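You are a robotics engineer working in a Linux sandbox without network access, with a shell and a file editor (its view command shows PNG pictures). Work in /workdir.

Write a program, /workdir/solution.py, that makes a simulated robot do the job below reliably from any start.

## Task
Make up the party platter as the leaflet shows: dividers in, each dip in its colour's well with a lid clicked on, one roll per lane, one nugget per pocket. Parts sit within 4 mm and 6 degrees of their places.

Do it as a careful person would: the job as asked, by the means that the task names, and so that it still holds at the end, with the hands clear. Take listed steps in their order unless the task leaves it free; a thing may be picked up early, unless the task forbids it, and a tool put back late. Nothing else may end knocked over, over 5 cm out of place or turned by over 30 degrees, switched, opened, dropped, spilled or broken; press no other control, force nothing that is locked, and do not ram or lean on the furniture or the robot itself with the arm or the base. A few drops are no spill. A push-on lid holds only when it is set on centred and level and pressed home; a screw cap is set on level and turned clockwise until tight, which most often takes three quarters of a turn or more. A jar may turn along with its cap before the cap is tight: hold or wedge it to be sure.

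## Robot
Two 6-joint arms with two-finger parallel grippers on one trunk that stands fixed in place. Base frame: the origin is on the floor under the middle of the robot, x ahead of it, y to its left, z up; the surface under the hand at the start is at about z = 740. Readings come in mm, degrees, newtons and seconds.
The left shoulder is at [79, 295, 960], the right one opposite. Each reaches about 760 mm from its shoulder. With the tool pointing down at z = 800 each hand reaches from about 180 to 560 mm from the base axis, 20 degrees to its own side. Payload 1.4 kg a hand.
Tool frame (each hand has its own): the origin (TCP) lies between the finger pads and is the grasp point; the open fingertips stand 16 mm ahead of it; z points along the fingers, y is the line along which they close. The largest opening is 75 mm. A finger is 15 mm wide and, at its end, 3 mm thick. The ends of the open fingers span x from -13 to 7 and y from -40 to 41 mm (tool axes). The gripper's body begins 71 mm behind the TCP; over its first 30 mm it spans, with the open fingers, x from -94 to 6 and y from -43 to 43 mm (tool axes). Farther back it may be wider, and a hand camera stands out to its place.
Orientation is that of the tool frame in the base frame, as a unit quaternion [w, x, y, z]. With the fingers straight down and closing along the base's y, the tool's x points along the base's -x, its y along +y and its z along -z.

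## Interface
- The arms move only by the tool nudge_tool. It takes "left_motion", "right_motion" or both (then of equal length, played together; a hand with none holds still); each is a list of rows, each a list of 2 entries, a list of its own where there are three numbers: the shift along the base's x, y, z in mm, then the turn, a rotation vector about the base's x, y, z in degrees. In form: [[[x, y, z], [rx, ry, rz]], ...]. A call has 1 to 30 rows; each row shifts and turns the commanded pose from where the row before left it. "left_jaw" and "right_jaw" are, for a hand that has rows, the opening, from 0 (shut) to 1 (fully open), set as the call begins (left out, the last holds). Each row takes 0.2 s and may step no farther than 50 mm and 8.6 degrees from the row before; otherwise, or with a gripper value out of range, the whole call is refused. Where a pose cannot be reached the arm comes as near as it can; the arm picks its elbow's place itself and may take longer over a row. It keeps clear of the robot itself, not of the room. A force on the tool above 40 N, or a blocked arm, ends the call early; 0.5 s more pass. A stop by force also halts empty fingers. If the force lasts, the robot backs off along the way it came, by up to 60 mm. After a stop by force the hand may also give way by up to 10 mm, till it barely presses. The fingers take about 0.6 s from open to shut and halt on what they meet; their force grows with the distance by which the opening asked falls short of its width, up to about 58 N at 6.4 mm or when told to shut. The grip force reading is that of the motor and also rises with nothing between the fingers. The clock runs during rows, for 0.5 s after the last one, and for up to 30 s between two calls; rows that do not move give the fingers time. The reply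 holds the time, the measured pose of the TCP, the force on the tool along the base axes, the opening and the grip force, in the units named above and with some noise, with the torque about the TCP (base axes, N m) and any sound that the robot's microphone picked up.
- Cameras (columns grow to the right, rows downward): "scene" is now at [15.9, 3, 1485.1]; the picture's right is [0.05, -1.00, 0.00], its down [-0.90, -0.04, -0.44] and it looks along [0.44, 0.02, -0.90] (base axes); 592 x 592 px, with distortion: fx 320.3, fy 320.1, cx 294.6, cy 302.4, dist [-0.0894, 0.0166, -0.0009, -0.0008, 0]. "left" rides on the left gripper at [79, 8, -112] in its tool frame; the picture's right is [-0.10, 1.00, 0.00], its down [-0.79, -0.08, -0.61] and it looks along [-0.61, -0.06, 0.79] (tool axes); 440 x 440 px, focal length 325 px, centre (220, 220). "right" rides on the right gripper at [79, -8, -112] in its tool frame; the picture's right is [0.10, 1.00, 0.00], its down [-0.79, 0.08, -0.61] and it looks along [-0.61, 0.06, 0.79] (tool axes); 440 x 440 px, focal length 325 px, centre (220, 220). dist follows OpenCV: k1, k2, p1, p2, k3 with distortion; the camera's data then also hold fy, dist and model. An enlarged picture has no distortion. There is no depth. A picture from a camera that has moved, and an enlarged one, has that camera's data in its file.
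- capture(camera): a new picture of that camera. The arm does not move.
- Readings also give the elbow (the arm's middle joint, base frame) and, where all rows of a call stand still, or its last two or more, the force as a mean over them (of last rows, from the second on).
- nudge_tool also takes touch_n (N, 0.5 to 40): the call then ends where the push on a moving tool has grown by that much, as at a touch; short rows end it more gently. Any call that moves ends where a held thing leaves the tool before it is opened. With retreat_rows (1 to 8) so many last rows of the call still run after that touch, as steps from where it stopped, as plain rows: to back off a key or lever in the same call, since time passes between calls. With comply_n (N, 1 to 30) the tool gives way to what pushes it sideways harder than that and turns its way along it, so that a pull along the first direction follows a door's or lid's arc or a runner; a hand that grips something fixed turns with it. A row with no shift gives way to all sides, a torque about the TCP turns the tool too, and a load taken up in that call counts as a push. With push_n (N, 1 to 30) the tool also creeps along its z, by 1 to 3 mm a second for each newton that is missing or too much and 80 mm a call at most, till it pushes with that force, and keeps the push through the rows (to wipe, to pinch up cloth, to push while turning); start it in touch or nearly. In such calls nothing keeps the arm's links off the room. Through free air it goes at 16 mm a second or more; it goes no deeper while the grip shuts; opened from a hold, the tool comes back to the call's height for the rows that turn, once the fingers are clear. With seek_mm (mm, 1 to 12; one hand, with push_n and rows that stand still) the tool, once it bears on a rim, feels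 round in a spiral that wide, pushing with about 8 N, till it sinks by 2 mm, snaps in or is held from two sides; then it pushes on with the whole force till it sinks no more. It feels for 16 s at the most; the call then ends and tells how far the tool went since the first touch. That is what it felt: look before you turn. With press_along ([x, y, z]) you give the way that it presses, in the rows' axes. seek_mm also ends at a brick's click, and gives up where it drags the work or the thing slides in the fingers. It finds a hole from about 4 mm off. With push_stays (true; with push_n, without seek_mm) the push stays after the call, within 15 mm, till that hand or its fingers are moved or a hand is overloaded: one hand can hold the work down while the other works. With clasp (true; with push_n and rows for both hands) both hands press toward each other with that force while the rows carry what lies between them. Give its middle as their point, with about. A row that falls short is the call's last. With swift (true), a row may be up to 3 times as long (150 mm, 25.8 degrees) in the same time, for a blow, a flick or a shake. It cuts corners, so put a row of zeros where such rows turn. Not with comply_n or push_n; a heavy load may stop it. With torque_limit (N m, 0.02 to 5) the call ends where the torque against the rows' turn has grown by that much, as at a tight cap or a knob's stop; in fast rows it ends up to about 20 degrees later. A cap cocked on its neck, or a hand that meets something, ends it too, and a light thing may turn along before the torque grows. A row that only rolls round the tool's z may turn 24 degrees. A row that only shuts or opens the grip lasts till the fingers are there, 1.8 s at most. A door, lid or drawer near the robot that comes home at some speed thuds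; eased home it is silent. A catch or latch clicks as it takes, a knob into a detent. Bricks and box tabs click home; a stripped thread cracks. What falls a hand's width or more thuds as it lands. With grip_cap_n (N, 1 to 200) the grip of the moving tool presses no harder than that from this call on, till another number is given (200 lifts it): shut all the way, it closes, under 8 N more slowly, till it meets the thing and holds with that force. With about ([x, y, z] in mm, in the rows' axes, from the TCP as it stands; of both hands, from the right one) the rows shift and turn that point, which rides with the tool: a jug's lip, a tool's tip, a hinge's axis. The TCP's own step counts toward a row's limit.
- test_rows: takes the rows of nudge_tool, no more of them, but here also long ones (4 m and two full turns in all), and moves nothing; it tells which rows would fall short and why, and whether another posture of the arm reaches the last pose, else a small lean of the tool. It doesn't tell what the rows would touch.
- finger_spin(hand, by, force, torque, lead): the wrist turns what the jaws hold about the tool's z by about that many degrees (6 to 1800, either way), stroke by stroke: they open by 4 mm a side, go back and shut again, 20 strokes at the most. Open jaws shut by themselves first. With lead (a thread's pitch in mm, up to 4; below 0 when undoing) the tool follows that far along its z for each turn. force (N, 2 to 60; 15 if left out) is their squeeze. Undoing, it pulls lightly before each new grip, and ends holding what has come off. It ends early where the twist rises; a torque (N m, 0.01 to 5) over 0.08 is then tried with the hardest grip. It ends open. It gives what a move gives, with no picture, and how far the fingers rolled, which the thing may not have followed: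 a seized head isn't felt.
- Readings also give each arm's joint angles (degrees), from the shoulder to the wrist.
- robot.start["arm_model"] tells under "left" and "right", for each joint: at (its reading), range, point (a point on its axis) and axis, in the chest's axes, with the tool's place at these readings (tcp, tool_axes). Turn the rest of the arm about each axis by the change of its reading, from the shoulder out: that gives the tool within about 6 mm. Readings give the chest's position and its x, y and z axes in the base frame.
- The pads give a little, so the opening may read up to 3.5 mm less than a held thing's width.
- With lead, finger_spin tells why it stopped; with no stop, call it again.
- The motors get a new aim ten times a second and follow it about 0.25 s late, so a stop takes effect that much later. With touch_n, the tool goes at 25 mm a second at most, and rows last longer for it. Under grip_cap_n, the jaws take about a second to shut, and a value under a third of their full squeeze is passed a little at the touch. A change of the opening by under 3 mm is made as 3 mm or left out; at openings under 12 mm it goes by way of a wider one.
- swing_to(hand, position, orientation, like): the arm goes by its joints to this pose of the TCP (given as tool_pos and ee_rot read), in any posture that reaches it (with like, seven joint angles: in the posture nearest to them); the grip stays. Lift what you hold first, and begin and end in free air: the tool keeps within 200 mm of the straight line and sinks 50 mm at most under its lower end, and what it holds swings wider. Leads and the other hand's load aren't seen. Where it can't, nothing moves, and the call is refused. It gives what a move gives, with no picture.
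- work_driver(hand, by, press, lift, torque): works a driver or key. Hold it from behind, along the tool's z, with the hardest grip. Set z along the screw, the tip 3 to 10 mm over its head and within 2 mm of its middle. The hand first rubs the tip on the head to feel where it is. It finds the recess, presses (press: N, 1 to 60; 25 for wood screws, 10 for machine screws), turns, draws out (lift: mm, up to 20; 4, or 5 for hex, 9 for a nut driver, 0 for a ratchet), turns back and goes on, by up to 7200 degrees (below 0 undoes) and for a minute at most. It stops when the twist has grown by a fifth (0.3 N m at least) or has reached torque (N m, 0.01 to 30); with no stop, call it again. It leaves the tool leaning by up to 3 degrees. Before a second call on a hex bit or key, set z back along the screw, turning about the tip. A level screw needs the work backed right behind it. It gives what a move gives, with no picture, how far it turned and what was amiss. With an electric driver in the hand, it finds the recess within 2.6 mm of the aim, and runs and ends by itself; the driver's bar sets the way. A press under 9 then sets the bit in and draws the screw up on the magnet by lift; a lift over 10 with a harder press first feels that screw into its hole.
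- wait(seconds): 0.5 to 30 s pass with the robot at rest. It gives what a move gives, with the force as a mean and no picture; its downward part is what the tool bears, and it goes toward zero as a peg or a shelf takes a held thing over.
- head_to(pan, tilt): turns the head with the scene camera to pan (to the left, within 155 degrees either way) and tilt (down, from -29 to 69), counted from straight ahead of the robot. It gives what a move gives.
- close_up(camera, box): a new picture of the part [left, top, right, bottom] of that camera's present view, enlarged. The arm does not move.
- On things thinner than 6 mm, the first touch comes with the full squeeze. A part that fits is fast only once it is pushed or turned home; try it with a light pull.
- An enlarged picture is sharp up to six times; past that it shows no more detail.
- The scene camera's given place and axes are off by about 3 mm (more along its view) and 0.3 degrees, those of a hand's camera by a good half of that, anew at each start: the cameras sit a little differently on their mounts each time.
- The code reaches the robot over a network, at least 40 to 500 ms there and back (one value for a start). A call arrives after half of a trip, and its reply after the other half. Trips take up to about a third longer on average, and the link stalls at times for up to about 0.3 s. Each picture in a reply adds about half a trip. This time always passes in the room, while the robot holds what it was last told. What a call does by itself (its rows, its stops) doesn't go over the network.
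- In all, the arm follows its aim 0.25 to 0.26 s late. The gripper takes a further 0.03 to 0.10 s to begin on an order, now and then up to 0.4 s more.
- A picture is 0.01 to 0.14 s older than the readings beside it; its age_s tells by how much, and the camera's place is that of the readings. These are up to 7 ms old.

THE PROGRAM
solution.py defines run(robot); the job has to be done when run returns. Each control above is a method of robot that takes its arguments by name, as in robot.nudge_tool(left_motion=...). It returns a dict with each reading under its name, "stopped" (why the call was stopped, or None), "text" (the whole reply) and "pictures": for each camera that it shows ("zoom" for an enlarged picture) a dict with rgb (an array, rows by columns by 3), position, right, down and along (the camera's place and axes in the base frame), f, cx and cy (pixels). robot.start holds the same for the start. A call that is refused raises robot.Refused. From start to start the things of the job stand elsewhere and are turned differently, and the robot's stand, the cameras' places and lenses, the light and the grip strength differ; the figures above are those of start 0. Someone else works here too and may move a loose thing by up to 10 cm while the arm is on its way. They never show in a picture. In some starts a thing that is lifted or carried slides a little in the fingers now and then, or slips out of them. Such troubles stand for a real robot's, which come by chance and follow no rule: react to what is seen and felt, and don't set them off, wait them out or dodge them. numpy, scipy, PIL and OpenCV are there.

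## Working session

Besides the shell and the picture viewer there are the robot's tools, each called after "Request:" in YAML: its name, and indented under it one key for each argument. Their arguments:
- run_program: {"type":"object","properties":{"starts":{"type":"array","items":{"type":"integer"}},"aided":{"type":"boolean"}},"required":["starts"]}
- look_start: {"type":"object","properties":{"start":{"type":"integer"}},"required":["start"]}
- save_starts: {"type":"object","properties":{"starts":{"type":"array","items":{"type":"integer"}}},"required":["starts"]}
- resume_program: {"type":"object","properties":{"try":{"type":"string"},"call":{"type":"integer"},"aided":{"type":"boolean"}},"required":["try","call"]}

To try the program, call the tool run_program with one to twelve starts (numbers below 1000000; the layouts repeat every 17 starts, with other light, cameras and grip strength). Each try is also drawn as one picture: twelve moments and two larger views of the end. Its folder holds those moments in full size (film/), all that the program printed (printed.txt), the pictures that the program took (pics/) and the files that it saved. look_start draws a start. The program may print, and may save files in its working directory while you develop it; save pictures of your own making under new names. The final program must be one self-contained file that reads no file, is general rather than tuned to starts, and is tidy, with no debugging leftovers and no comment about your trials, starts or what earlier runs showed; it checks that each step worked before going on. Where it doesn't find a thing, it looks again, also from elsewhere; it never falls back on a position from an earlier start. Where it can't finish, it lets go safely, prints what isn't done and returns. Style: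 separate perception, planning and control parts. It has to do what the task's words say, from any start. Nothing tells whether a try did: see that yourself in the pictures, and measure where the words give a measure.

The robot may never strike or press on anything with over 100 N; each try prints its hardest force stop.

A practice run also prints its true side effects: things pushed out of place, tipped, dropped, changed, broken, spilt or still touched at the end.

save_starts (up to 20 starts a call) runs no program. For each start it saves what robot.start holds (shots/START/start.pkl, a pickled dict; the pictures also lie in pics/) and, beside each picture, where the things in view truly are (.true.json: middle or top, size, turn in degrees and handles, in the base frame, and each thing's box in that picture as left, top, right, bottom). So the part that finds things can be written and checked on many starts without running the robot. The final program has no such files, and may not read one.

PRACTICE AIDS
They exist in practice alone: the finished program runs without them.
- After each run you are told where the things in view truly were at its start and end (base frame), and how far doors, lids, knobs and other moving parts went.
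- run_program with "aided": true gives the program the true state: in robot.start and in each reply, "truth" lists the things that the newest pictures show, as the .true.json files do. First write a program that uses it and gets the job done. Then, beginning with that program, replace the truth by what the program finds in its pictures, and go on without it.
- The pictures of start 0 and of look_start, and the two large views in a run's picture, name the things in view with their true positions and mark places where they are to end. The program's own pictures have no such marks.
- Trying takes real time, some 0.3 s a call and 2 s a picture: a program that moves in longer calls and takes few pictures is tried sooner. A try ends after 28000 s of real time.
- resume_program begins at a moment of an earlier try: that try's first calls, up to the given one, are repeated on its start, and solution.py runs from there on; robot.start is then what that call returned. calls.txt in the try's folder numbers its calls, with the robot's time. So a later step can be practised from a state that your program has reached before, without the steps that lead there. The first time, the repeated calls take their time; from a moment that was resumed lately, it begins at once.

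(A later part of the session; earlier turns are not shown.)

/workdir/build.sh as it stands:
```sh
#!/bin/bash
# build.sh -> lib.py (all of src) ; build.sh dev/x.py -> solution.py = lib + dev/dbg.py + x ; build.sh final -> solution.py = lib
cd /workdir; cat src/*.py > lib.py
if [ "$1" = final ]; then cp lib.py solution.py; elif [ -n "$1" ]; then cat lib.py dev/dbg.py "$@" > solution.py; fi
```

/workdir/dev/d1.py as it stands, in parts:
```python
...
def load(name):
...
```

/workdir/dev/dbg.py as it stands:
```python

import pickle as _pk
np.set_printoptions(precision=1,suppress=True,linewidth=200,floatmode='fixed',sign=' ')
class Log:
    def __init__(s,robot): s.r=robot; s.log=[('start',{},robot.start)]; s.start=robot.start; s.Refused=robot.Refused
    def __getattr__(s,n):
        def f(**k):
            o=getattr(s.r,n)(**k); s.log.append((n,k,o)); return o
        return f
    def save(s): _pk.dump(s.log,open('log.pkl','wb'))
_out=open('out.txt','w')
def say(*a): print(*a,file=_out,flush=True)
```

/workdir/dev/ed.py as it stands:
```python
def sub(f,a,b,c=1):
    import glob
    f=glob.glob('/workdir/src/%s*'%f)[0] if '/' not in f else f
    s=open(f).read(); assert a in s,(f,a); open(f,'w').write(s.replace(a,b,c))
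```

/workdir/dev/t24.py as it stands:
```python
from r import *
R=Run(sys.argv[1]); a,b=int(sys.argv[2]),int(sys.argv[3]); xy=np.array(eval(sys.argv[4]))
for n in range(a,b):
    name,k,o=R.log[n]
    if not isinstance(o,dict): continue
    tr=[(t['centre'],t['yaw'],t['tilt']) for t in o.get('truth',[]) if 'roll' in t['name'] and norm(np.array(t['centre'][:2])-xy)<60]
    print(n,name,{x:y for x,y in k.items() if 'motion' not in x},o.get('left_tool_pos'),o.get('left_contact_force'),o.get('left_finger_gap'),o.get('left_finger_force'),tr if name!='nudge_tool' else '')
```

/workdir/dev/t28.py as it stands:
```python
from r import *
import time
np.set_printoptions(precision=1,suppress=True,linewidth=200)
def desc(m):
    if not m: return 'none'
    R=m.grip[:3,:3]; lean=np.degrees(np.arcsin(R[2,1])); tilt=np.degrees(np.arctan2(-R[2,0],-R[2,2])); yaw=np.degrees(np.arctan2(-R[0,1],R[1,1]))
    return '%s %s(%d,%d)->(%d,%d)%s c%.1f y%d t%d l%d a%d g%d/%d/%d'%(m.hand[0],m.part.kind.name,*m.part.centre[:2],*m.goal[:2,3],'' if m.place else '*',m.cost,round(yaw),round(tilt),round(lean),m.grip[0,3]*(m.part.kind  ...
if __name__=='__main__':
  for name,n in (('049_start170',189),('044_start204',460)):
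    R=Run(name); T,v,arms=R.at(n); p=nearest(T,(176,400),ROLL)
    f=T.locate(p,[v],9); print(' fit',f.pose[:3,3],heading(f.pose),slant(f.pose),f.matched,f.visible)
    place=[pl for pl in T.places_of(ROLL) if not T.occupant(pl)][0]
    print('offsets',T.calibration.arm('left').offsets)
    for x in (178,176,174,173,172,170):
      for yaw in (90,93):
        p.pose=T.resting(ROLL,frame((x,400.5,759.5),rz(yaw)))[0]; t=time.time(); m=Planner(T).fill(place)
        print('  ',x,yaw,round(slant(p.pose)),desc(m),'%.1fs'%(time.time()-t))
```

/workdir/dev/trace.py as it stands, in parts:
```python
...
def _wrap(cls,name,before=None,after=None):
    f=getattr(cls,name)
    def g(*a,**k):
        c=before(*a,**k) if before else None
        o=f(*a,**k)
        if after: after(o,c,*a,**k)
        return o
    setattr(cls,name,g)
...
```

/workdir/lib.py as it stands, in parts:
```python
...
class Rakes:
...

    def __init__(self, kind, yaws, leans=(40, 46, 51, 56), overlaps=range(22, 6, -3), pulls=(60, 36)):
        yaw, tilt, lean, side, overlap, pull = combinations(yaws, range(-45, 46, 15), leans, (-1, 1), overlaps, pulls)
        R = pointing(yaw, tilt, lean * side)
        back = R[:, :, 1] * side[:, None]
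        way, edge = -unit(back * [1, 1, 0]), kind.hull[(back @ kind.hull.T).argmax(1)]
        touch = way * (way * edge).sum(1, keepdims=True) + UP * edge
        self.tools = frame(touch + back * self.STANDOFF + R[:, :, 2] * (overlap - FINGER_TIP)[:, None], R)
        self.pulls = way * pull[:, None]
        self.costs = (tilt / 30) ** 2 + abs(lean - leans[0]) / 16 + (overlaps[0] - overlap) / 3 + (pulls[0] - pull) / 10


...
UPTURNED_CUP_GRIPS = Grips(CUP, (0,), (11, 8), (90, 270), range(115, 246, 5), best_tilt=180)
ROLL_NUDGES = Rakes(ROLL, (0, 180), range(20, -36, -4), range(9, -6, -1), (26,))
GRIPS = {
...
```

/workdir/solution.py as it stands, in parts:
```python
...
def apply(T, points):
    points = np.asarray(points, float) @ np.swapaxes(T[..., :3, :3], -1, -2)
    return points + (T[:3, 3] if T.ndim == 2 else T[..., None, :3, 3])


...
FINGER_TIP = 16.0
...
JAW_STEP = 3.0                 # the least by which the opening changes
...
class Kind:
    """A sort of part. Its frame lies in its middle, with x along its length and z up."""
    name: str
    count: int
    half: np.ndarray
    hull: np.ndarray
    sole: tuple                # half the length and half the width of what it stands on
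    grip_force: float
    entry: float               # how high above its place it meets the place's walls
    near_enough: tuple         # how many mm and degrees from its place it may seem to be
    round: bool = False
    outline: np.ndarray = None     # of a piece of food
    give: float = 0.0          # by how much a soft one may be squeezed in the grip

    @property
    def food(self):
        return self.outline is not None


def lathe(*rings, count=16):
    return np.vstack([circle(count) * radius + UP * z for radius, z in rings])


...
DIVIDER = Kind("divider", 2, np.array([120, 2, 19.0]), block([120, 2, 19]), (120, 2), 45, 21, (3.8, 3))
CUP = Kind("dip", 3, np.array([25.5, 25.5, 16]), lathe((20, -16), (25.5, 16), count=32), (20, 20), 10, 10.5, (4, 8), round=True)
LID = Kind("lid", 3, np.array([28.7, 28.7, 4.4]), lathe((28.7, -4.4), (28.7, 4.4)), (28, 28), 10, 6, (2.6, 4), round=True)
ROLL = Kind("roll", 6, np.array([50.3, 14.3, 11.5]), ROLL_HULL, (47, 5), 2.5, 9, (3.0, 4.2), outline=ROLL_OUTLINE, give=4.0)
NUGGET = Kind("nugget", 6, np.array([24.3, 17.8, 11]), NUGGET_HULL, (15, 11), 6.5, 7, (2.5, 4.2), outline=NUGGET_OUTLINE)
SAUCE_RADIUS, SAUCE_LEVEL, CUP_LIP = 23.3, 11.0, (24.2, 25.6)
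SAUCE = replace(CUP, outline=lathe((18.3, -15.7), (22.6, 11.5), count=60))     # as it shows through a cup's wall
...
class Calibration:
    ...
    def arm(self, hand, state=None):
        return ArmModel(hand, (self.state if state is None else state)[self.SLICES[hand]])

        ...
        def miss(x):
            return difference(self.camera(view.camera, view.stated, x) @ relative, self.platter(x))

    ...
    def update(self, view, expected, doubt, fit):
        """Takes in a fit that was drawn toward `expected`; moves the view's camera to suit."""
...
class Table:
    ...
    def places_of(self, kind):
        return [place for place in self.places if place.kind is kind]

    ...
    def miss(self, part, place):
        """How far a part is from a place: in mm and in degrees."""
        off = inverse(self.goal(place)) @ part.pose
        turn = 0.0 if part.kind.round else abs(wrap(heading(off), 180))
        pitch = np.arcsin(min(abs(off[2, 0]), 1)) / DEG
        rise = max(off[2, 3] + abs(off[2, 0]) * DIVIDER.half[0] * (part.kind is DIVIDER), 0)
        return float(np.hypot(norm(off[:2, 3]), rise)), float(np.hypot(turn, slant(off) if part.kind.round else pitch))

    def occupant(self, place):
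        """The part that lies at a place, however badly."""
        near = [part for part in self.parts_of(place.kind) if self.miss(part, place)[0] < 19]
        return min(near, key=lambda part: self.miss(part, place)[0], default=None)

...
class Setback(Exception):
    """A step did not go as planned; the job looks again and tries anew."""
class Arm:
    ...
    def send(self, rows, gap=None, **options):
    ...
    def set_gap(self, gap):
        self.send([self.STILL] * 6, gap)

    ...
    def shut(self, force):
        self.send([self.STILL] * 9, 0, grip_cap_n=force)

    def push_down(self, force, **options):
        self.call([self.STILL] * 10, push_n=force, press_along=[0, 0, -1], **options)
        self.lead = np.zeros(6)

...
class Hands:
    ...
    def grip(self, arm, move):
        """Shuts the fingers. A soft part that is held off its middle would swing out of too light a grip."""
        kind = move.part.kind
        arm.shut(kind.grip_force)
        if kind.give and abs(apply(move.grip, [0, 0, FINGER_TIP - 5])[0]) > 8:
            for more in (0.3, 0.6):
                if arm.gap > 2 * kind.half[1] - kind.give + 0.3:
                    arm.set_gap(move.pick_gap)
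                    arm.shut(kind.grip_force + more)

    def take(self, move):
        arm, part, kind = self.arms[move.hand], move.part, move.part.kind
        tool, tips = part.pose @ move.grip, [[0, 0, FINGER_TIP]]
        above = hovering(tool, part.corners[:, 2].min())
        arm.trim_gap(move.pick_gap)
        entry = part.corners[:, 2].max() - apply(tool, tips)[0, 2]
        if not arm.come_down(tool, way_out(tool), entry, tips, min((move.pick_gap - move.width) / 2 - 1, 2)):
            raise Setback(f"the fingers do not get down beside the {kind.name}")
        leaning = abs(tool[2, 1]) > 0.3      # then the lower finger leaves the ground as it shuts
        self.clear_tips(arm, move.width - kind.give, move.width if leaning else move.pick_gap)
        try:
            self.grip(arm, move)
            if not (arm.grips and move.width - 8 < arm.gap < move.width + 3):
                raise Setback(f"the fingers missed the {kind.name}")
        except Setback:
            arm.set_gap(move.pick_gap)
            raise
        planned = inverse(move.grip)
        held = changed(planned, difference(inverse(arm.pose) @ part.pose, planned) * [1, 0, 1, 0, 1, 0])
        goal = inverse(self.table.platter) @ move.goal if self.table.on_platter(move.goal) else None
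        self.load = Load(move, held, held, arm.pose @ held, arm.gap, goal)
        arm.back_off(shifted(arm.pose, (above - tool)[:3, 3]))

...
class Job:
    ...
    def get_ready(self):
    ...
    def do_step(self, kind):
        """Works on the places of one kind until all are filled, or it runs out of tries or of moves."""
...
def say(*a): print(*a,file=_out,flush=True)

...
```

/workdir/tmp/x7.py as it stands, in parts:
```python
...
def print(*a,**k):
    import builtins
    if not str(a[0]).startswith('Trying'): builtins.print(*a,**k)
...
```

```bash
cd /workdir; python3 - <<'EOF'
import sys; sys.path[:0]=['dev']
from ed import *
sub('75','overlaps=range(22, 6, -3), pulls=(60, 36)','overlaps=range(22, 3, -3), pulls=(60, 36)')
sub('75','''        self.costs = (tilt / 30) ** 2 + abs(lean - leans[0]) / 16 + (overlaps[0] - overlap) / 3 + (pulls[0] - pull) / 10
''','''        self.costs = ((tilt / 30) ** 2 + abs(lean - leans[0]) / 16 + (pulls[0] - pull) / 10
                      + (overlaps[0] - overlap) / 3 + 4 * (overlap == overlaps[-1]))
''')
sub('75','range(9, -6, -1), (26,))','range(9, -7, -1), (26,))')
EOF
./build.sh; cd dev; python3 t28.py; cat > t31.py <<'EOF'
import glob,sys,pickle,numpy as np,collections,os
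for d in sorted(glob.glob('/workdir/runs/%s*'%sys.argv[1])):
    L=pickle.load(open(d+'/log.pkl','rb'))
    for i,(name,k,o) in enumerate(L):
        if not isinstance(o,dict): continue
        if name=='nudge_tool' and 0<k.get('grip_cap_n',0)<=4:
            h='left' if 'left_motion' in k else 'right'; seq=[(o[h+'_finger_gap'],o[h+'_finger_force'])]; n=0
            for nm,kk,oo in L[i+1:]:
                if h+'_jaw' in kk:
                    n+=1
                    if n>1: break
                if nm=='nudge_tool' and isinstance(oo,dict): seq.append((oo[h+'_finger_gap'],oo[h+'_finger_force']))
            s=np.array(seq); print(d[-12:],i,' '.join('%.1f/%.1f'%tuple(x) for x in s[:14]))
EOF
python3 t31.py 049
```

```text
 fit [ 174.4  400.4  759.8] 90.21687240713204 0.4307389168423431 112 124
offsets [-0.2  0.4 -0.1  1.0 -1.3  0.5]
   178 90 0 l roll(178,400)->(238,400)* c8.0 y180 t0 l-46 a0 g0/0/0 0.7s
   178 93 0 l roll(178,400)->(237,403)* c8.2 y180 t0 l-46 a0 g0/0/0 0.7s
   176 90 0 l roll(176,400)->(212,400)* c11.0 y180 t0 l-51 a0 g0/0/0 0.6s
   176 93 0 l roll(176,400)->(235,403)* c8.4 y180 t0 l-46 a0 g0/0/0 0.6s
   174 90 0 l roll(174,400)->(210,400)* c11.3 y180 t0 l-51 a0 g0/0/0 0.6s
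   174 93 0 l roll(174,400)->(209,402)* c11.5 y180 t0 l-51 a0 g0/0/0 0.6s
   173 90 0 l roll(173,400)->(209,400)* c16.1 y180 t0 l-51 a0 g0/0/0 0.6s
   173 93 0 l roll(173,400)->(208,402)* c11.6 y180 t0 l-51 a0 g0/0/0 0.6s
   172 90 0 l roll(172,400)->(208,400)* c16.3 y180 t0 l-51 a0 g0/0/0 0.5s
   172 93 0 l roll(172,400)->(207,402)* c16.6 y180 t0 l-51 a0 g0/0/0 0.5s
   170 90 14 none 0.3s
   170 93 22 none 0.2s
 fit [ 175.3  402.0  759.6] 91.66707711104686 5.3553727594207 122 125
offsets [-0.3  0.2 -0.1  0.9 -1.0  0.5]
   178 90 0 l roll(178,400)->(238,400)* c8.0 y180 t0 l-46 a0 g0/0/0 0.8s
   178 93 0 l roll(178,400)->(237,403)* c7.5 y180 t0 l-46 a0 g0/0/0 0.8s
   176 90 0 l roll(176,400)->(212,400)* c10.3 y180 t0 l-51 a0 g0/0/0 0.7s
   176 93 0 l roll(176,400)->(235,403)* c8.5 y180 t0 l-46 a0 g0/0/0 0.7s
   174 90 0 l roll(174,400)->(210,400)* c11.3 y180 t0 l-51 a0 g0/0/0 0.7s
   174 93 0 l roll(174,400)->(209,402)* c11.6 y180 t0 l-51 a0 g0/0/0 0.7s
   173 90 0 l roll(173,400)->(209,400)* c16.4 y180 t0 l-51 a0 g0/0/0 0.7s
   173 93 0 l roll(173,400)->(208,402)* c11.7 y180 t0 l-51 a0 g0/0/0 0.7s
   172 90 0 l roll(172,400)->(208,400)* c16.5 y180 t0 l-51 a0 g0/0/0 0.6s
   172 93 0 l roll(172,400)->(350,325)* c32.0 y180 t10 l-42 a32 g27/33/32 0.6s
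   170 90 14 none 0.3s
   170 93 22 none 0.2s
049_start170 45 25.6/2.5 25.6/2.7 25.6/1.8 25.6/2.3 25.6/2.1 25.6/2.4 25.6/2.4 25.6/2.5 25.6/2.6 25.6/2.5 25.6/2.8 25.6/2.7 25.6/2.5
049_start170 72 25.2/2.7 25.2/1.6 25.2/2.5 25.2/2.8 25.2/2.4 25.2/2.7 25.2/2.4 25.2/2.8 25.2/2.4 25.2/2.9 25.2/2.4 25.2/2.4
049_start170 98 25.8/1.9 25.8/2.6 25.8/2.0 25.8/2.4 25.8/2.3 25.8/2.2 25.8/1.9 25.8/1.8 25.8/2.3 25.8/2.2 25.8/2.2
049_start170 123 24.4/3.6 24.4/3.2 24.4/3.4 24.4/3.6 24.4/3.7 24.4/3.8 24.4/4.0 24.4/3.3 24.4/3.1 24.4/3.1 24.4/2.5
049_start170 148 23.6/5.2 23.6/5.7 23.6/5.2 23.6/4.9 23.6/5.2 23.6/4.7 23.6/5.6 23.6/5.2 23.6/5.1 23.6/5.5 23.6/5.1 23.6/4.9
049_start170 173 24.2/3.2 24.2/3.3 24.2/3.6 24.2/3.4 24.2/3.9 24.2/3.7 24.2/3.0 24.2/3.3 24.2/3.6 24.2/3.2 24.2/3.6
049_start178 43 23.4/5.0 23.4/5.1 23.4/5.4 23.4/5.2 23.4/5.5 23.4/6.0 23.4/5.3 23.4/5.6 23.4/5.0 23.4/5.5 23.4/5.5 23.4/5.3
049_start178 69 23.4/4.9 23.4/4.7 23.4/5.1 23.4/4.9 23.4/5.0 23.4/5.3 23.4/4.8 23.4/5.0 23.4/5.2 23.4/4.6 23.4/5.3 23.4/5.2
049_start178 96 23.8/5.6 23.8/5.2 23.8/4.6 23.8/4.9 23.8/5.2 23.8/4.5 23.8/5.0 23.8/4.4 23.8/4.6 23.8/4.8 23.8/4.9
049_start178 122 25.4/2.4 25.4/2.1 25.4/2.8 25.4/2.5 25.4/2.5 25.4/2.4 25.4/2.2 25.4/2.3 25.4/2.7 25.4/2.3 25.4/2.5
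049_start178 164 25.7/2.1 25.7/1.9 25.7/2.2 25.4/0.1 25.4/0.0 25.4/0.0 25.4/0.0 25.4/0.1 25.4/0.0 25.4/0.0 25.4/0.1 25.4/0.0 25.4/0.1 25.4/0.0
049_start178 219 21.8/3.9 21.8/3.6 21.8/3.3 21.8/3.8 21.8/4.0 21.8/3.7 21.8/4.3 21.8/4.0 21.8/4.3 21.8/3.6 21.8/3.9
049_start178 247 23.0/4.8 23.0/4.3 23.0/4.7 23.0/4.5 23.0/5.1 23.0/4.6 23.0/4.4 23.0/5.2 23.0/4.3 23.0/4.6 23.0/4.5
049_start178 288 25.4/2.0 25.4/2.7 25.4/2.0 25.4/2.5 25.4/2.4 25.4/2.1 25.4/2.2 25.4/1.7 25.4/2.7 25.4/2.7 25.4/2.2 25.4/2.5 25.4/2.4 25.4/2.4
/049_start76 43 25.6/1.9 25.6/2.1 25.6/1.9 25.6/2.1 25.6/1.9 25.6/2.0 25.6/1.3 25.6/1.6 25.6/2.2 25.6/2.1 25.6/2.1 25.6/1.6
/049_start76 69 24.5/3.0 24.5/3.7 24.5/3.6 24.5/3.4 24.5/3.7 24.5/3.7 24.5/3.7 24.5/3.5 24.5/3.5 24.5/4.1 24.5/4.1 24.5/3.3
/049_start76 96 25.9/1.9 25.9/2.0 25.9/1.5 25.9/1.3 25.9/1.8 25.9/2.1 25.9/1.9 25.9/1.9 25.9/1.9 25.9/1.5 25.9/1.9 25.9/1.6
/049_start76 122 22.0/6.6 22.0/6.8 22.0/6.5 22.0/6.9 22.0/6.2 22.0/6.3 22.0/6.5 22.0/6.8 22.0/6.8 22.0/6.5 22.0/6.9
/049_start76 150 23.0/4.2 23.0/3.9 23.0/4.1 23.0/3.9 23.0/4.2 23.0/3.8 23.0/3.7 23.0/4.2 23.0/4.1 23.0/4.1 23.0/4.4
/049_start76 191 25.6/1.6 25.6/2.2 25.6/1.7 25.6/2.1 25.6/2.1 25.6/2.3 25.6/2.1 25.6/1.7 25.6/2.1 25.6/1.9 25.6/1.2
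/049_start76 233 25.6/1.7 25.6/1.3 25.6/2.1 25.6/1.8 25.6/1.9 25.6/1.7 25.6/1.7 25.6/1.9 25.6/1.7 25.6/2.4 25.6/2.2
/049_start76 260 24.5/3.3 24.5/4.1 24.5/3.6 24.5/3.9 24.5/3.6 24.5/3.3 24.5/3.8 24.5/4.1 24.5/3.5 24.5/3.8 24.5/4.1
/049_start98 43 25.6/2.1 25.6/2.3 25.6/2.8 25.6/2.1 25.6/2.4 25.6/2.2 25.6/2.3 25.6/2.3 25.6/1.8 25.6/1.6 25.6/2.3
/049_start98 69 25.3/2.6 25.3/2.9 25.3/2.8 25.3/2.4 25.3/2.4 25.3/2.8 25.3/1.9 25.3/3.1 25.3/2.5 25.3/2.6 25.3/3.1
/049_start98 95 25.9/1.1 25.9/2.4 25.9/2.1 25.9/1.5 25.9/1.9 25.9/2.5 25.9/1.5 25.9/2.0 25.9/1.9 25.9/1.9 25.9/1.9
/049_start98 121 26.2/1.8 26.2/1.3 26.2/1.7 26.2/1.6 26.2/1.6 26.2/1.6 26.2/1.9 26.2/1.9 26.2/1.4 26.2/1.8 26.2/2.0
/049_start98 147 25.9/1.8 25.9/2.6 25.9/1.8 25.9/1.5 25.9/2.1 25.9/1.6 25.9/1.5 25.9/1.8 25.9/2.1 25.9/2.0 25.9/2.1 25.9/2.1
/049_start98 175 25.3/2.1 25.3/1.5 25.3/1.9 25.3/1.9 25.3/2.0 25.3/2.1 25.3/2.1 25.3/2.1 25.3/1.9 25.3/1.6 25.3/1.6 25.3/1.6 25.3/2.1 25.3/1.7
```

```bash
cd /workdir; sed -n '/#137\|#13[0-9] t/,$p' runs/049_start178/out.txt | cut -c1-170 | head -60; cd dev; python3 t24.py 049_start178 162 182 "(374,509)" | cut -c1-200
```

```text
#136 t310 MOVE l roll(376,489)->(376,514)* c22.7 y0 t0 l-8 a0 g0/0/0
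  seen #139 [-1.7  1.7 -0.4  0.0  0.2 -0.3] (117, 125) ERR [-0.7 -0.5 -1.4] yaw -0 tilt 24
  down #147 8 miss [ 0.5  0.9  0.9 -0.2 -0.1 -0.1] 
#153 survey [2, 3, 3, 6, 6]
#153 t348 MOVE l roll(375,508)->(342,139) c1.4 y0 t0 l0 a0 g28/44/37
  seen #155 [-0.9  0.5  0.8 13.9 -0.2 -0.2] (109, 124) ERR [-0.4 -1.0 -0.5] yaw 0 tilt 2
  down #163 8 miss [-0.2 -0.0  0.3  0.0  0.0  0.2] 
  shut 25.7 2.1
  frozen 25.7 1.9
#167 SETBACK the left arm was stopped: stopped in row 9 (left hand): the held thing left the tool; the commanded pose is now the measured one (109, 124)
  held #169 [-0.8  0.1 -0.5  0.0 -0.0  0.2] ('roll', 11, 70) platter (425, 425) 
#173 survey [2, 3, 3, 6, 6]
  held #175 [-0.1  0.9 -0.9 -0.0 -0.1  0.0] ('roll', 11, 62) platter (142, 144) 
  down #182 7 miss [-0.9  1.0 -0.5  0.1  0.1  0.1] 
#185 SETBACK the roll is not where it was put (24, 123)
  gone #189 [('roll', array([ 340.9,  140.0,  758.8]))]
#189 survey [2, 3, 3, 5, 6]
#191 look left [ 195.0  416.2  755.0] True
#193 look left [ 195.0  276.2  755.0] True
#195 look left [ 640.0  416.2  755.0] True
#197 look left [ 640.0  276.2  755.0] True
#199 look left [ 420.0  416.2  755.0] True
#202 look right [ 420.0 -210.8  755.0] True
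#205 look left [ 420.0  276.2  755.0] True
#205 t473 MOVE l roll(393,371)->(341,138) c3.6 y0 t-10 l0 a17 g28/44/37
  seen #208 [-1.8  1.1  0.2  0.2  0.3 -0.3] (98, 110) ERR [ 1.8  0.4 -1.3] yaw -0 tilt 40
  down #218 8 miss [-0.6  0.2 -0.4 -0.1  0.2  0.1] 
  shut 21.8 3.9
  frozen 21.8 3.6
  held #223 [ 0.8 -1.4  2.8  0.0  1.7  0.8] ('roll', 83, 87) platter (33, 34) ERR [ 2.2 -2.2 -2.8] yaw -1 tilt 43
  down #230 7 miss [-0.2  0.1 -0.4 -0.2  0.2 -0.0] 
  put #233 (126, 129) [ 4.4 -1.9  0.4] [ 4.9  4.2] ERR [ 1.5 -3.4 -1.1] yaw 1 tilt 17
#233 t532 MOVE l roll(346,137)->(342,139) c6.5 y180 t0 l6 a0 g28/34/33
  seen #236 [ 0.1  2.3 -0.3 -9.3 -0.6 -0.8] (126, 126) ERR [ 1.6 -1.1 -1.4] yaw -0 tilt 17
  down #246 8 miss [-0.9  1.1 -1.1  0.2  0.3  0.3] 
  shut 23.0 4.8
  frozen 23.0 4.3
  held #251 [-1.8  2.2 -0.8 -0.2 -0.1 -1.0] ('roll', 50, 55) platter (155, 158) ERR [ 2.0 -3.3 -1.0] yaw 1 tilt 23
  down #258 7 miss [-0.4  0.3 -0.0 -0.2  0.2 -0.0] 
  put #261 (110, 123) [ 2.0  1.5 -0.1] [ 2.4  1.1] ERR [ 1.0 -1.1 -0.6] yaw 0 tilt 0
#261 t593 MOVE l roll(582,422)->(607,422)* c28.7 y180 t0 l16 a0 g0/0/0
  seen #263 [ 1.6  3.7  0.8 -0.3  0.1  0.4] (122, 126) ERR [ 2.0  1.4 -0.6] yaw 0 tilt 30
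  down #271 8 miss [ 1.3  0.4  0.6 -0.1 -0.1  0.1] 
#277 survey [2, 3, 3, 6, 6]
#277 t629 MOVE l roll(592,420)->(302,139) c3.5 y180 t0 l6 a0 g28/37/33
  seen #279 [ 2.0  2.3 -0.0  0.6  0.1 -0.1] (123, 124) ERR [ 1.4 -0.9 -0.6] yaw -1 tilt 0
  down #287 8 miss [-0.2 -0.4  0.3  0.2 -0.0 -0.0] 
  shut 25.4 2.0
  frozen 25.4 2.7
  held #294 [-1.0  0.7  0.4  0.1  0.0  0.8] ('roll', 64, 67) platter (154, 160) ERR [ 1.1 -0.2  1.8] yaw -1 tilt 2
  down #302 8 miss [-0.6  0.1 -0.9 -0.2  0.3 -0.1] 
  tips up #303 [-0.5  1.0  1.0]
  put #306 (98, 122) [-0.3 -2.3 -0.1] [ 2.3  1.3] ERR [ 2.3 -2.0 -0.6] yaw -1 tilt 2
#310 survey [2, 3, 3, 6, 6]
real 300 s
162 nudge_tool {} [372.9, 520.1, 773.0] [0.2, 0.0, 1.1] 44.1 0.0 
163 nudge_tool {} [371.9, 520.3, 768.5] [0.1, 0.6, 1.0] 44.1 0.0 
164 nudge_tool {'grip_cap_n': 2.5, 'left_jaw': 0.0} [371.2, 519.7, 767.1] [0.2, -0.1, -0.1] 25.7 2.1 
165 nudge_tool {'left_jaw': 0.33866666666666667} [371.2, 519.7, 767.1] [0.0, -0.5, 1.4] 25.7 1.9 
166 nudge_tool {} [370.7, 518.3, 823.9] [-0.6, -0.3, -1.6] 25.7 2.2 
167 nudge_tool {} [415.9, 337.4, 827.2] [-1.2, 0.0, 1.0] 25.4 0.1 
168 nudge_tool {} [416.0, 337.4, 827.3] [0.8, 0.5, 0.0] 25.4 0.0 
169 capture {'camera': 'left'} None None None None []
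170 nudge_tool {} [267.7, 461.3, 1046.1] [1.0, -0.5, 0.2] 25.4 0.0 
171 close_up {'camera': 'scene', 'box': [214, 231, 376, 394]} None None None None []
172 close_up {'camera': 'scene', 'box': [38, 178, 266, 406]} None None None None []
173 close_up {'camera': 'scene', 'box': [351, 221, 560, 431]} None None None None []
174 nudge_tool {} [337.0, 131.7, 826.3] [-1.3, 1.6, 0.7] 25.4 0.0 
175 capture {'camera': 'left'} None None None None []
176 nudge_tool {} [339.1, 129.2, 797.6] [1.6, 0.0, 0.7] 25.4 0.1 
177 nudge_tool {} [338.3, 129.9, 792.1] [0.5, 1.0, 0.7] 25.4 0.0 
178 nudge_tool {} [337.9, 129.5, 787.3] [-0.6, 1.4, 1.4] 25.4 0.0 
179 nudge_tool {} [337.2, 129.7, 785.0] [0.0, 0.0, 0.4] 25.4 0.1 
180 nudge_tool {} [337.8, 129.1, 779.4] [-1.6, 0.9, 0.7] 25.4 0.0 
181 nudge_tool {} [339.0, 128.0, 777.9] [0.1, -0.8, 0.5] 25.4 0.1 
```

```bash
cd /workdir; for r in 038_start90 038_start98 039_start161 044_start200 044_start208 049_start178; do echo $r; grep -B5 "SETBACK.*held thing\|SETBACK.*slipped" runs/$r/out.txt | grep "MOVE\|shut\|SETBACK" | cut -c1-150; done; grep -h -A3 "down" runs/048_*/out.txt | grep "shut" | awk '{print $3}' | sort -n | tail -8 | xargs; grep -h "MOVE . roll" runs/0{35,38,39,44}_*/out.txt | grep -v "g0/0" | grep -o " a-\?[0-9]*" | sed 's/-//' | sort | uniq -c | sort -k2.2n | xargs
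```

```text
038_start90
#395 t946 MOVE l roll(238,428)->(319,154) c1.4 y0 t0 l0 a0 g28/44/33
  shut 25.9 2.4
#409 SETBACK the left arm was stopped: stopped in row 15 (left hand): the held thing left the tool; the commanded pose is now the measured one (121, 1
038_start98
#396 t971 MOVE l roll(405,421)->(395,127) c1.2 y0 t0 l0 a0 g28/44/33
  shut 26.2 1.5
#409 SETBACK the left arm was stopped: stopped in row 21 (left hand): the held thing left the tool; the commanded pose is now the measured one (115, 1
039_start161
#368 t788 MOVE l roll(493,467)->(380,139) c1.4 y0 t0 l0 a0 g28/44/33
  shut 26.0 1.7
#382 SETBACK the left arm was stopped: stopped in row 14 (left hand): the held thing left the tool; the commanded pose is now the measured one (113, 1
044_start200
#449 t945 MOVE l roll(567,485)->(316,126) c8.7 y0 t0 l-12 a30 g28/43/33
  shut 25.3 1.8
#463 SETBACK the left arm was stopped: stopped in row 7 (left hand): the held thing left the tool; the commanded pose is now the measured one (106, 10
044_start208
#461 t1039 MOVE l roll(187,435)->(213,122) c5.1 y0 t-20 l6 a19 g28/43/33
  shut 25.7 2.2
#474 SETBACK the left arm was stopped: stopped in row 9 (left hand): the held thing left the tool; the commanded pose is now the measured one (124, 12
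049_start178
#153 t348 MOVE l roll(375,508)->(342,139) c1.4 y0 t0 l0 a0 g28/44/37
  shut 25.7 2.1
#167 SETBACK the left arm was stopped: stopped in row 9 (left hand): the held thing left the tool; the commanded pose is now the measured one (109, 12
6.0 6.1 6.2 6.2 6.2 6.2 6.7 7.0
1 a1 1 a18 1 a20 1 a21 1 a22 1 a27 1 a32 1 a34 2 a15 2 a19 2 a29 2 a3 2 a5 2 a8 3 a7 4 a17 4 a30 5 a4 10 a14 26 a2 234 a0
```

```bash
cd /workdir; python3 - <<'EOF'
import glob,re,collections
n=collections.Counter(); 
for f in sorted(glob.glob('runs/03[5-9]_*/out.txt')+glob.glob('runs/04[4-9]_*/out.txt')):
    last=None
    for l in open(f):
        if 'MOVE' in l: last=l.strip(); shut=''
        if l.startswith('  shut'): shut=l.strip(); n[last.split()[4].split('(')[0]]+=1
        if 'SETBACK' in l and ('held thing' in l or 'slipped' in l): print(f[5:17],last[:90],shut,re.findall(r'row \d+',l))
print(n)
EOF
```

```text
038_start86/ #174 t418 MOVE r dip(441,-261)->(331,-14) c0.0 y0 t0 l0 a0 g51/66/60 shut 49.6 10.4 ['row 12']
038_start90/ #395 t946 MOVE l roll(238,428)->(319,154) c1.4 y0 t0 l0 a0 g28/44/33 shut 25.9 2.4 ['row 15']
038_start98/ #396 t971 MOVE l roll(405,421)->(395,127) c1.2 y0 t0 l0 a0 g28/44/33 shut 26.2 1.5 ['row 21']
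039_start155 #163 t345 MOVE r dip(510,-230)->(350,33) c0.2 y120 t-5 l0 a0 g50/65/59 shut 49.7 12.1 ['row 8']
039_start161 #368 t788 MOVE l roll(493,467)->(380,139) c1.4 y0 t0 l0 a0 g28/44/33 shut 26.0 1.7 ['row 14']
039_start168 #359 t851 MOVE l roll(356,305)->(509,39) c2.0 y0 t-10 l0 a2 g28/44/33 shut 26.0 1.9 ['row 11']
039_start86/ #381 t900 MOVE l roll(515,376)->(389,91) c1.0 y180 t0 l0 a0 g28/44/33 shut 26.1 1.8 ['row 14']
044_start200 #449 t945 MOVE l roll(567,485)->(316,126) c8.7 y0 t0 l-12 a30 g28/43/33 shut 25.3 1.8 ['row 7']
044_start205 #783 t1777 MOVE l nugget(686,245)->(350,250)* c11.9 y-30 t46 l0 a0 g43/58/52 shut 36.4 6.3 ['row 4']
044_start208 #461 t1039 MOVE l roll(187,435)->(213,122) c5.1 y0 t-20 l6 a19 g28/43/33 shut 25.7 2.2 ['row 9']
049_start178 #153 t348 MOVE l roll(375,508)->(342,139) c1.4 y0 t0 l0 a0 g28/44/37 shut 25.7 2.1 ['row 9']
Counter({'roll': 428, 'nugget': 427, 'dip': 137, 'lid': 127, 'divider': 86})
```

```bash
cd /workdir; cp -r src tmp/src_049; python3 - <<'EOF'
import sys; sys.path[:0]=['dev']
from ed import *
sub('80','''    @property
    def grips(self):
        return self.gap > 1.2
''','''    @property
    def grip_force(self):
        return float(self.reply[self.hand + "_finger_force"])

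    @property
    def grips(self):
        return self.gap > 1.2 and self.grip_force > 0.5
''')
sub('80','''    def push_down(self, force, **options):''','''    def regrip(self, force):
        """Holds a soft part anew with some force, at a fixed opening: shut fingers could creep on and crush it."""
        gap = self.gap + (self.grip_force - force) / SOFT_STIFFNESS - 0.3
        self.set_gap(gap + 2 * JAW_STEP)
        self.send([self.STILL] * 6, gap, grip_cap_n=force + 1)

    def push_down(self, force, **options):''')
sub('85','''        """Shuts the fingers. A soft part that is held off its middle would swing out of too light a grip."""
        kind = move.part.kind
        arm.shut(kind.grip_force)
        if kind.give and abs(apply(move.grip, [0, 0, FINGER_TIP - 5])[0]) > 8:
            for more in (0.3, 0.6):
                if arm.gap > 2 * kind.half[1] - kind.give + 0.3:
                    arm.set_gap(move.pick_gap)
                    arm.shut(kind.grip_force + more)
''','''        """Shuts the fingers on a part; a soft one is first felt lightly."""
        kind = move.part.kind
        arm.shut(kind.grip_force)
        if not move.width - 8 < arm.gap < move.width + 3:
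            raise Setback(f"the fingers missed the {kind.name}")
        if kind.give:
            arm.regrip(SOFT_GRIP)
        if not arm.grips:
            raise Setback(f"the fingers do not hold the {kind.name}")
''')
sub('85','''            self.grip(arm, move)
            if not (arm.grips and move.width - 8 < arm.gap < move.width + 3):
                raise Setback(f"the fingers missed the {kind.name}")
''','''            self.grip(arm, move)
''')
sub('30','''SAUCE_RADIUS, SAUCE_LEVEL,''','''SOFT_GRIP, SOFT_STIFFNESS = 3.7, 1.1               # N that hold a soft part without a dent, and its N per mm
SAUCE_RADIUS, SAUCE_LEVEL,''')
EOF
cat >> dev/trace.py <<'EOF'
_wrap(Arm,'regrip',None,lambda o,c,s,force:say('  regrip',s.gap,s.grip_force))
EOF
cat > dev/x16.py <<'EOF'

def _work(s):
    s.get_ready(); s.steps_behind.update((DIVIDER,CUP,LID)); s.do_step(ROLL)
Job.work=_work
def _rp2(s):
    T=s.table; print('rolls',[np.round(T.miss(T.occupant(pl),pl),1).tolist() if T.occupant(pl) else None for pl in T.places_of(ROLL)])
Job.report=_rp2
EOF
./build.sh dev/trace.py dev/x16.py && python3 -c "import ast;ast.parse(open('solution.py').read())"; grep -n "\.grips\b" src/*.py; python3 - <<'EOF'
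# lowest grip force readings while holding hard parts in old logs
import glob,pickle,numpy as np,collections
lo=collections.defaultdict(list)
for d in sorted(glob.glob('/workdir/runs/044*')):
    L=pickle.load(open(d+'/log.pkl','rb'))
    for i,(name,k,o) in enumerate(L):
        if name=='nudge_tool' and k.get('grip_cap_n',0)>4:
            h='left' if 'left_motion' in k else 'right'; seq=[o[h+'_finger_force']]
            for nm,kk,oo in L[i+1:]:
                if h+'_jaw' in kk: break
                if nm=='nudge_tool': seq.append(oo[h+'_finger_force'])
            lo[k['grip_cap_n']].append(min(seq))
for k,v in lo.items(): print(k,np.sort(v)[:8])
EOF
```

```text
src/85_handling.py:152:        if not arm.grips:
src/85_handling.py:201:        return arm.grips and abs(arm.gap - load.gap) < 12
45 [47.1 47.4 48.7 49.2 49.4 51.2 51.3 51.4]
10 [5.9 5.9 6.1 6.3 6.7 7.8 7.8 8.6]
6.5 [3.6 3.6 4.2 5.1 5.2 5.4 5.5 5.5]
```

Request:
run_program:
  starts: [170,178,161,90,86,168]
  aided: true

```text
start 170: the program ran to its end; ended at 1299 s after 609 calls; force stops 0; side effects: party roll2 broken; party roll5 broken; picture: runs/050_start170/film.png
truly, at the start (base frame, mm): party platter middle [350.0, -16.0, 755.0], turned -90.0 degrees; platter divider middle [345.0, -393.0, 767.0], turned -90.0 degrees; platter divider middle [345.0, -439.0, 767.0], turned -90.0 degrees; golden spring roll middle [178.0, 400.0, 760.0], turned 90.0 degrees; golden spring roll middle [239.0, 393.0, 760.0], turned 90.0 degrees; golden spring roll middle [316.0, 351.0, 760.0], turned -89.0 degrees; golden spring roll middle [374.0, 357.0, 760.0], turned -93.0 degrees; golden spring roll middle [432.0, 351.0, 760.0], turned -88.0 degrees; golden spring roll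 middle [490.0, 357.0, 760.0], turned -91.0 degrees; golden nugget middle [217.0, 282.0, 759.0], turned -3.0 degrees; golden nugget middle [254.0, 195.0, 759.0], turned -100.0 degrees; golden nugget middle [316.0, 220.0, 759.0], turned 92.0 degrees; golden nugget middle [374.0, 228.0, 759.0], turned -87.0 degrees; golden nugget middle [626.0, 237.0, 751.0], turned -133.0 degrees; golden nugget middle [490.0, 228.0, 759.0], turned -94.0 degrees; chilli dip cup middle [335.0, -239.0, 764.0], turned -90.0 degrees
truly, at the end (base frame, mm): party platter middle [350.0, -16.0, 755.0], turned -90.0 degrees; platter divider middle [345.0, -393.0, 767.0], turned -90.0 degrees; platter divider middle [345.0, -439.0, 767.0], turned -90.0 degrees; golden spring roll middle [178.0, 400.0, 760.0], turned 90.0 degrees; golden spring roll middle [448.0, 90.0, 758.0], turned 90.0 degrees; golden spring roll middle [317.0, 351.0, 760.0], turned -96.0 degrees; golden spring roll middle [367.0, 357.0, 760.0], turned -93.0 degrees; golden spring roll middle [408.0, 90.0, 758.0], turned -90.0 degrees; golden spring roll middle [482.0, 358.0, 760.0], turned -93.0 degrees; golden nugget middle [217.0, 282.0, 759.0], turned -3.0 degrees; golden nugget middle [254.0, 195.0, 759.0], turned -100.0 degrees; golden nugget middle [316.0, 220.0, 759.0], turned 92.0 degrees; golden nugget middle [374.0, 228.0, 759.0], turned -87.0 degrees; golden nugget middle [626.0, 237.0, 751.0], turned -133.0 degrees; golden nugget middle [490.0, 228.0, 759.0], turned -94.0 degrees; chilli dip cup middle [335.0, -239.0, 764.0], turned -90.0 degrees
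Giving up: the left arm was stopped: stopped in row 5 (left hand): the held thing left the tool; the commanded pose is now the measured one
rolls [[1.2, 1.0], [1.6, 0.8], None, None, None, None]

start 178: the program ran to its end; ended at 1240 s after 581 calls; force stops 0; side effects: none; picture: runs/050_start178/film.png
truly, at the start (base frame, mm): party platter middle [400.0, 34.0, 755.0], turned -90.0 degrees; platter divider middle [395.0, -343.0, 767.0], turned -90.0 degrees; platter divider middle [395.0, -389.0, 767.0], turned -90.0 degrees; golden spring roll middle [250.0, 401.0, 760.0], turned -87.0 degrees; golden spring roll middle [308.0, 407.0, 760.0], turned -92.0 degrees; golden spring roll middle [366.0, 401.0, 760.0], turned -89.0 degrees; golden spring roll middle [375.0, 492.0, 753.0], turned 0.0 degrees; golden spring roll middle [493.0, 469.0, 760.0], turned 85.0 degrees; golden spring roll middle [582.0, 425.0, 753.0], turned -90.0 degrees; golden nugget middle [250.0, 270.0, 759.0], turned -85.0 degrees; golden nugget middle [308.0, 278.0, 759.0], turned -96.0 degrees; golden nugget middle [366.0, 270.0, 759.0], turned 92.0 degrees; golden nugget middle [429.0, 381.0, 759.0], turned 159.0 degrees; golden nugget middle [633.0, 299.0, 751.0], turned -97.0 degrees; golden nugget middle [562.0, 306.0, 759.0], turned 83.0 degrees; chilli dip cup middle [385.0, -189.0, 764.0], turned -90.0 degrees
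truly, at the end (base frame, mm): party platter middle [400.0, 34.0, 755.0], turned -90.0 degrees; platter divider middle [395.0, -343.0, 767.0], turned -90.0 degrees; platter divider middle [395.0, -389.0, 767.0], turned -90.0 degrees; golden spring roll middle [418.0, 140.0, 758.0], turned -90.0 degrees; golden spring roll middle [459.0, 141.0, 758.0], turned -91.0 degrees; golden spring roll middle [497.0, 141.0, 758.0], turned -89.0 degrees; golden spring roll middle [341.0, 140.0, 758.0], turned -91.0 degrees; golden spring roll middle [378.0, 140.0, 758.0], turned 90.0 degrees; golden spring roll middle [303.0, 139.0, 758.0], turned -89.0 degrees; golden nugget middle [250.0, 270.0, 759.0], turned -85.0 degrees; golden nugget middle [308.0, 278.0, 759.0], turned -96.0 degrees; golden nugget middle [366.0, 270.0, 759.0], turned 92.0 degrees; golden nugget middle [429.0, 381.0, 759.0], turned 159.0 degrees; golden nugget middle [633.0, 299.0, 751.0], turned -97.0 degrees; golden nugget middle [562.0, 306.0, 759.0], turned 83.0 degrees; chilli dip cup middle [385.0, -189.0, 764.0], turned -90.0 degrees
rolls [[2.0, 0.4], [0.7, 1.6], [1.0, 0.3], [1.6, 0.2], [1.2, 0.9], [2.0, 2.1]]

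start 161: the program ran to its end; ended at 1258 s after 586 calls; force stops 0; side effects: party roll4 broken; picture: runs/050_start161/film.png
truly, at the start (base frame, mm): party platter middle [400.0, 34.0, 755.0], turned -90.0 degrees; platter divider middle [395.0, -343.0, 767.0], turned -90.0 degrees; platter divider middle [395.0, -389.0, 767.0], turned -90.0 degrees; golden spring roll middle [250.0, 401.0, 760.0], turned -87.0 degrees; golden spring roll middle [308.0, 407.0, 760.0], turned -92.0 degrees; golden spring roll middle [366.0, 401.0, 760.0], turned -89.0 degrees; golden spring roll middle [375.0, 492.0, 753.0], turned 0.0 degrees; golden spring roll middle [493.0, 469.0, 760.0], turned 85.0 degrees; golden spring roll middle [582.0, 425.0, 753.0], turned -90.0 degrees; golden nugget middle [250.0, 270.0, 759.0], turned -85.0 degrees; golden nugget middle [308.0, 278.0, 759.0], turned -96.0 degrees; golden nugget middle [366.0, 270.0, 759.0], turned 92.0 degrees; golden nugget middle [429.0, 381.0, 759.0], turned 159.0 degrees; golden nugget middle [633.0, 299.0, 751.0], turned -97.0 degrees; golden nugget middle [562.0, 306.0, 759.0], turned 83.0 degrees; chilli dip cup middle [385.0, -189.0, 764.0], turned -90.0 degrees
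truly, at the end (base frame, mm): party platter middle [400.0, 34.0, 755.0], turned -90.0 degrees; platter divider middle [395.0, -343.0, 767.0], turned -90.0 degrees; platter divider middle [395.0, -389.0, 767.0], turned -90.0 degrees; golden spring roll middle [419.0, 139.0, 758.0], turned -90.0 degrees; golden spring roll middle [459.0, 140.0, 758.0], turned -89.0 degrees; golden spring roll middle [499.0, 140.0, 758.0], turned -91.0 degrees; golden spring roll middle [379.0, 140.0, 758.0], turned -90.0 degrees; golden spring roll middle [524.0, 470.0, 760.0], turned 93.0 degrees; golden spring roll middle [582.0, 425.0, 753.0], turned -90.0 degrees; golden nugget middle [250.0, 270.0, 759.0], turned -85.0 degrees; golden nugget middle [308.0, 278.0, 759.0], turned -96.0 degrees; golden nugget middle [366.0, 270.0, 759.0], turned 92.0 degrees; golden nugget middle [429.0, 381.0, 759.0], turned 159.0 degrees; golden nugget middle [633.0, 299.0, 751.0], turned -97.0 degrees; golden nugget middle [562.0, 306.0, 759.0], turned 83.0 degrees; chilli dip cup middle [385.0, -189.0, 764.0], turned -90.0 degrees
Giving up: the fingers missed the roll
rolls [[1.8, 1.9], [1.5, 1.4], [2.0, 0.9], [1.4, 0.7], None, None]

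start 90: the program ran to its end; ended at 1674 s after 725 calls; force stops 0; side effects: party roll0 broken; picture: runs/050_start90/film.png
truly, at the start (base frame, mm): party platter middle [342.0, 49.0, 755.0], turned -89.0 degrees; platter divider middle [345.0, -343.0, 767.0], turned -90.0 degrees; platter divider middle [345.0, -389.0, 767.0], turned -90.0 degrees; golden spring roll middle [179.0, 472.0, 760.0], turned 108.0 degrees; golden spring roll middle [241.0, 430.0, 760.0], turned -88.0 degrees; golden spring roll middle [299.0, 428.0, 760.0], turned -85.0 degrees; golden spring roll middle [356.0, 438.0, 760.0], turned -89.0 degrees; golden spring roll middle [415.0, 435.0, 760.0], turned -84.0 degrees; golden spring roll middle [531.0, 482.0, 752.0], turned 119.0 degrees; golden nugget middle [192.0, 290.0, 759.0], turned -81.0 degrees; golden nugget middle [249.0, 301.0, 759.0], turned -92.0 degrees; golden nugget middle [307.0, 297.0, 759.0], turned 96.0 degrees; golden nugget middle [365.0, 309.0, 759.0], turned -83.0 degrees; golden nugget middle [472.0, 347.0, 759.0], turned -7.0 degrees; golden nugget middle [563.0, 336.0, 751.0], turned 159.0 degrees; chilli dip cup middle [335.0, -189.0, 764.0], turned -90.0 degrees
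truly, at the end (base frame, mm): party platter middle [342.0, 49.0, 755.0], turned -89.0 degrees; platter divider middle [345.0, -343.0, 767.0], turned -90.0 degrees; platter divider middle [345.0, -389.0, 767.0], turned -90.0 degrees; golden spring roll middle [161.0, 469.0, 760.0], turned 97.0 degrees; golden spring roll middle [399.0, 155.0, 758.0], turned -89.0 degrees; golden spring roll middle [360.0, 154.0, 758.0], turned -90.0 degrees; golden spring roll middle [319.0, 154.0, 758.0], turned -89.0 degrees; golden spring roll middle [438.0, 156.0, 758.0], turned -90.0 degrees; golden spring roll middle [280.0, 154.0, 758.0], turned 90.0 degrees; golden nugget middle [192.0, 290.0, 759.0], turned -81.0 degrees; golden nugget middle [249.0, 301.0, 759.0], turned -92.0 degrees; golden nugget middle [307.0, 297.0, 759.0], turned 96.0 degrees; golden nugget middle [365.0, 309.0, 759.0], turned -83.0 degrees; golden nugget middle [472.0, 347.0, 759.0], turned -7.0 degrees; golden nugget middle [563.0, 336.0, 751.0], turned 159.0 degrees; chilli dip cup middle [335.0, -189.0, 764.0], turned -90.0 degrees
Giving up: the fingers missed the roll
rolls [[2.1, 2.0], [1.7, 1.0], [1.6, 2.7], [1.1, 0.4], [0.9, 0.5], None]

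start 86: the program ran to its end; ended at 1460 s after 608 calls; force stops 0; side effects: party roll3 broken; party roll4 broken; picture: runs/050_start86/film.png
truly, at the start (base frame, mm): party platter middle [409.0, -13.0, 755.0], turned -90.0 degrees; platter divider middle [445.0, -393.0, 767.0], turned -90.0 degrees; platter divider middle [445.0, -439.0, 767.0], turned -90.0 degrees; golden spring roll middle [294.0, 422.0, 760.0], turned 90.0 degrees; golden spring roll middle [342.0, 377.0, 760.0], turned -91.0 degrees; golden spring roll middle [400.0, 372.0, 760.0], turned -88.0 degrees; golden spring roll middle [458.0, 380.0, 760.0], turned -92.0 degrees; golden spring roll middle [516.0, 375.0, 760.0], turned -87.0 degrees; golden spring roll middle [595.0, 431.0, 760.0], turned 0.0 degrees; golden nugget middle [287.0, 238.0, 759.0], turned -84.0 degrees; golden nugget middle [401.0, 244.0, 759.0], turned -124.0 degrees; golden nugget middle [461.0, 251.0, 759.0], turned -86.0 degrees; golden nugget middle [548.0, 245.0, 759.0], turned 143.0 degrees; golden nugget middle [753.0, 226.0, 751.0], turned 60.0 degrees; chilli dip cup middle [477.0, -246.0, 764.0], turned -152.0 degrees; mustard dip cup middle [563.0, -241.0, 764.0], turned 57.0 degrees
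truly, at the end (base frame, mm): party platter middle [409.0, -13.0, 755.0], turned -90.0 degrees; platter divider middle [445.0, -393.0, 767.0], turned -90.0 degrees; platter divider middle [445.0, -439.0, 767.0], turned -90.0 degrees; golden spring roll middle [466.0, 93.0, 758.0], turned 90.0 degrees; golden spring roll middle [508.0, 93.0, 758.0], turned -91.0 degrees; golden spring roll middle [426.0, 93.0, 758.0], turned -90.0 degrees; golden spring roll middle [477.0, 377.0, 760.0], turned -98.0 degrees; golden spring roll middle [535.0, 375.0, 760.0], turned -90.0 degrees; golden spring roll middle [595.0, 431.0, 760.0], turned 0.0 degrees; golden nugget middle [287.0, 238.0, 759.0], turned -84.0 degrees; golden nugget middle [401.0, 244.0, 759.0], turned -124.0 degrees; golden nugget middle [584.0, 375.0, 759.0], turned 2.0 degrees; golden nugget middle [461.0, 251.0, 759.0], turned -86.0 degrees; golden nugget middle [548.0, 245.0, 759.0], turned 143.0 degrees; golden nugget middle [753.0, 226.0, 751.0], turned 60.0 degrees; chilli dip cup middle [477.0, -246.0, 764.0], turned -152.0 degrees
Giving up: the fingers missed the roll
rolls [[1.7, 1.0], [1.4, 0.6], [2.0, 0.6], None, None, None]

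start 168: the program ran to its end; ended at 962 s after 376 calls; force stops 0; side effects: party roll0 broken; party roll2 broken; party roll3 broken; party roll4 broken; picture: runs/050_start168/film.png
truly, at the start (base frame, mm): party platter middle [450.0, -66.0, 755.0], turned -90.0 degrees; platter divider middle [430.0, -460.0, 767.0], turned -88.0 degrees; platter divider middle [432.0, -506.0, 767.0], turned -88.0 degrees; golden spring roll middle [300.0, 301.0, 760.0], turned -87.0 degrees; golden spring roll middle [358.0, 307.0, 760.0], turned -92.0 degrees; golden spring roll middle [416.0, 301.0, 760.0], turned -89.0 degrees; golden spring roll middle [474.0, 307.0, 760.0], turned -93.0 degrees; golden spring roll middle [532.0, 301.0, 760.0], turned -88.0 degrees; golden spring roll middle [590.0, 307.0, 760.0], turned -91.0 degrees; golden nugget middle [296.0, 156.0, 759.0], turned -96.0 degrees; golden nugget middle [358.0, 178.0, 759.0], turned -96.0 degrees; golden nugget middle [416.0, 170.0, 759.0], turned 92.0 degrees; golden nugget middle [474.0, 178.0, 759.0], turned -87.0 degrees; golden nugget middle [554.0, 203.0, 759.0], turned -66.0 degrees; golden nugget middle [683.0, 249.0, 751.0], turned -34.0 degrees; chilli dip cup middle [413.0, -306.0, 764.0], turned -88.0 degrees
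truly, at the end (base frame, mm): party platter middle [450.0, -66.0, 755.0], turned -90.0 degrees; platter divider middle [430.0, -460.0, 767.0], turned -88.0 degrees; platter divider middle [432.0, -506.0, 767.0], turned -88.0 degrees; golden spring roll middle [300.0, 301.0, 760.0], turned -88.0 degrees; golden spring roll middle [358.0, 307.0, 760.0], turned -92.0 degrees; golden spring roll middle [401.0, 300.0, 759.0], turned -89.0 degrees; golden spring roll middle [472.0, 307.0, 760.0], turned -97.0 degrees; golden spring roll middle [533.0, 300.0, 760.0], turned -87.0 degrees; golden spring roll middle [590.0, 307.0, 760.0], turned -91.0 degrees; golden nugget middle [296.0, 156.0, 759.0], turned -96.0 degrees; golden nugget middle [358.0, 178.0, 759.0], turned -96.0 degrees; golden nugget middle [416.0, 170.0, 759.0], turned 92.0 degrees; golden nugget middle [474.0, 178.0, 759.0], turned -87.0 degrees; golden nugget middle [554.0, 203.0, 759.0], turned -66.0 degrees; golden nugget middle [683.0, 249.0, 751.0], turned -34.0 degrees; chilli dip cup middle [413.0, -306.0, 764.0], turned -88.0 degrees
Giving up: the roll is not where it was
rolls [None, None, None, None, None, None]
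```

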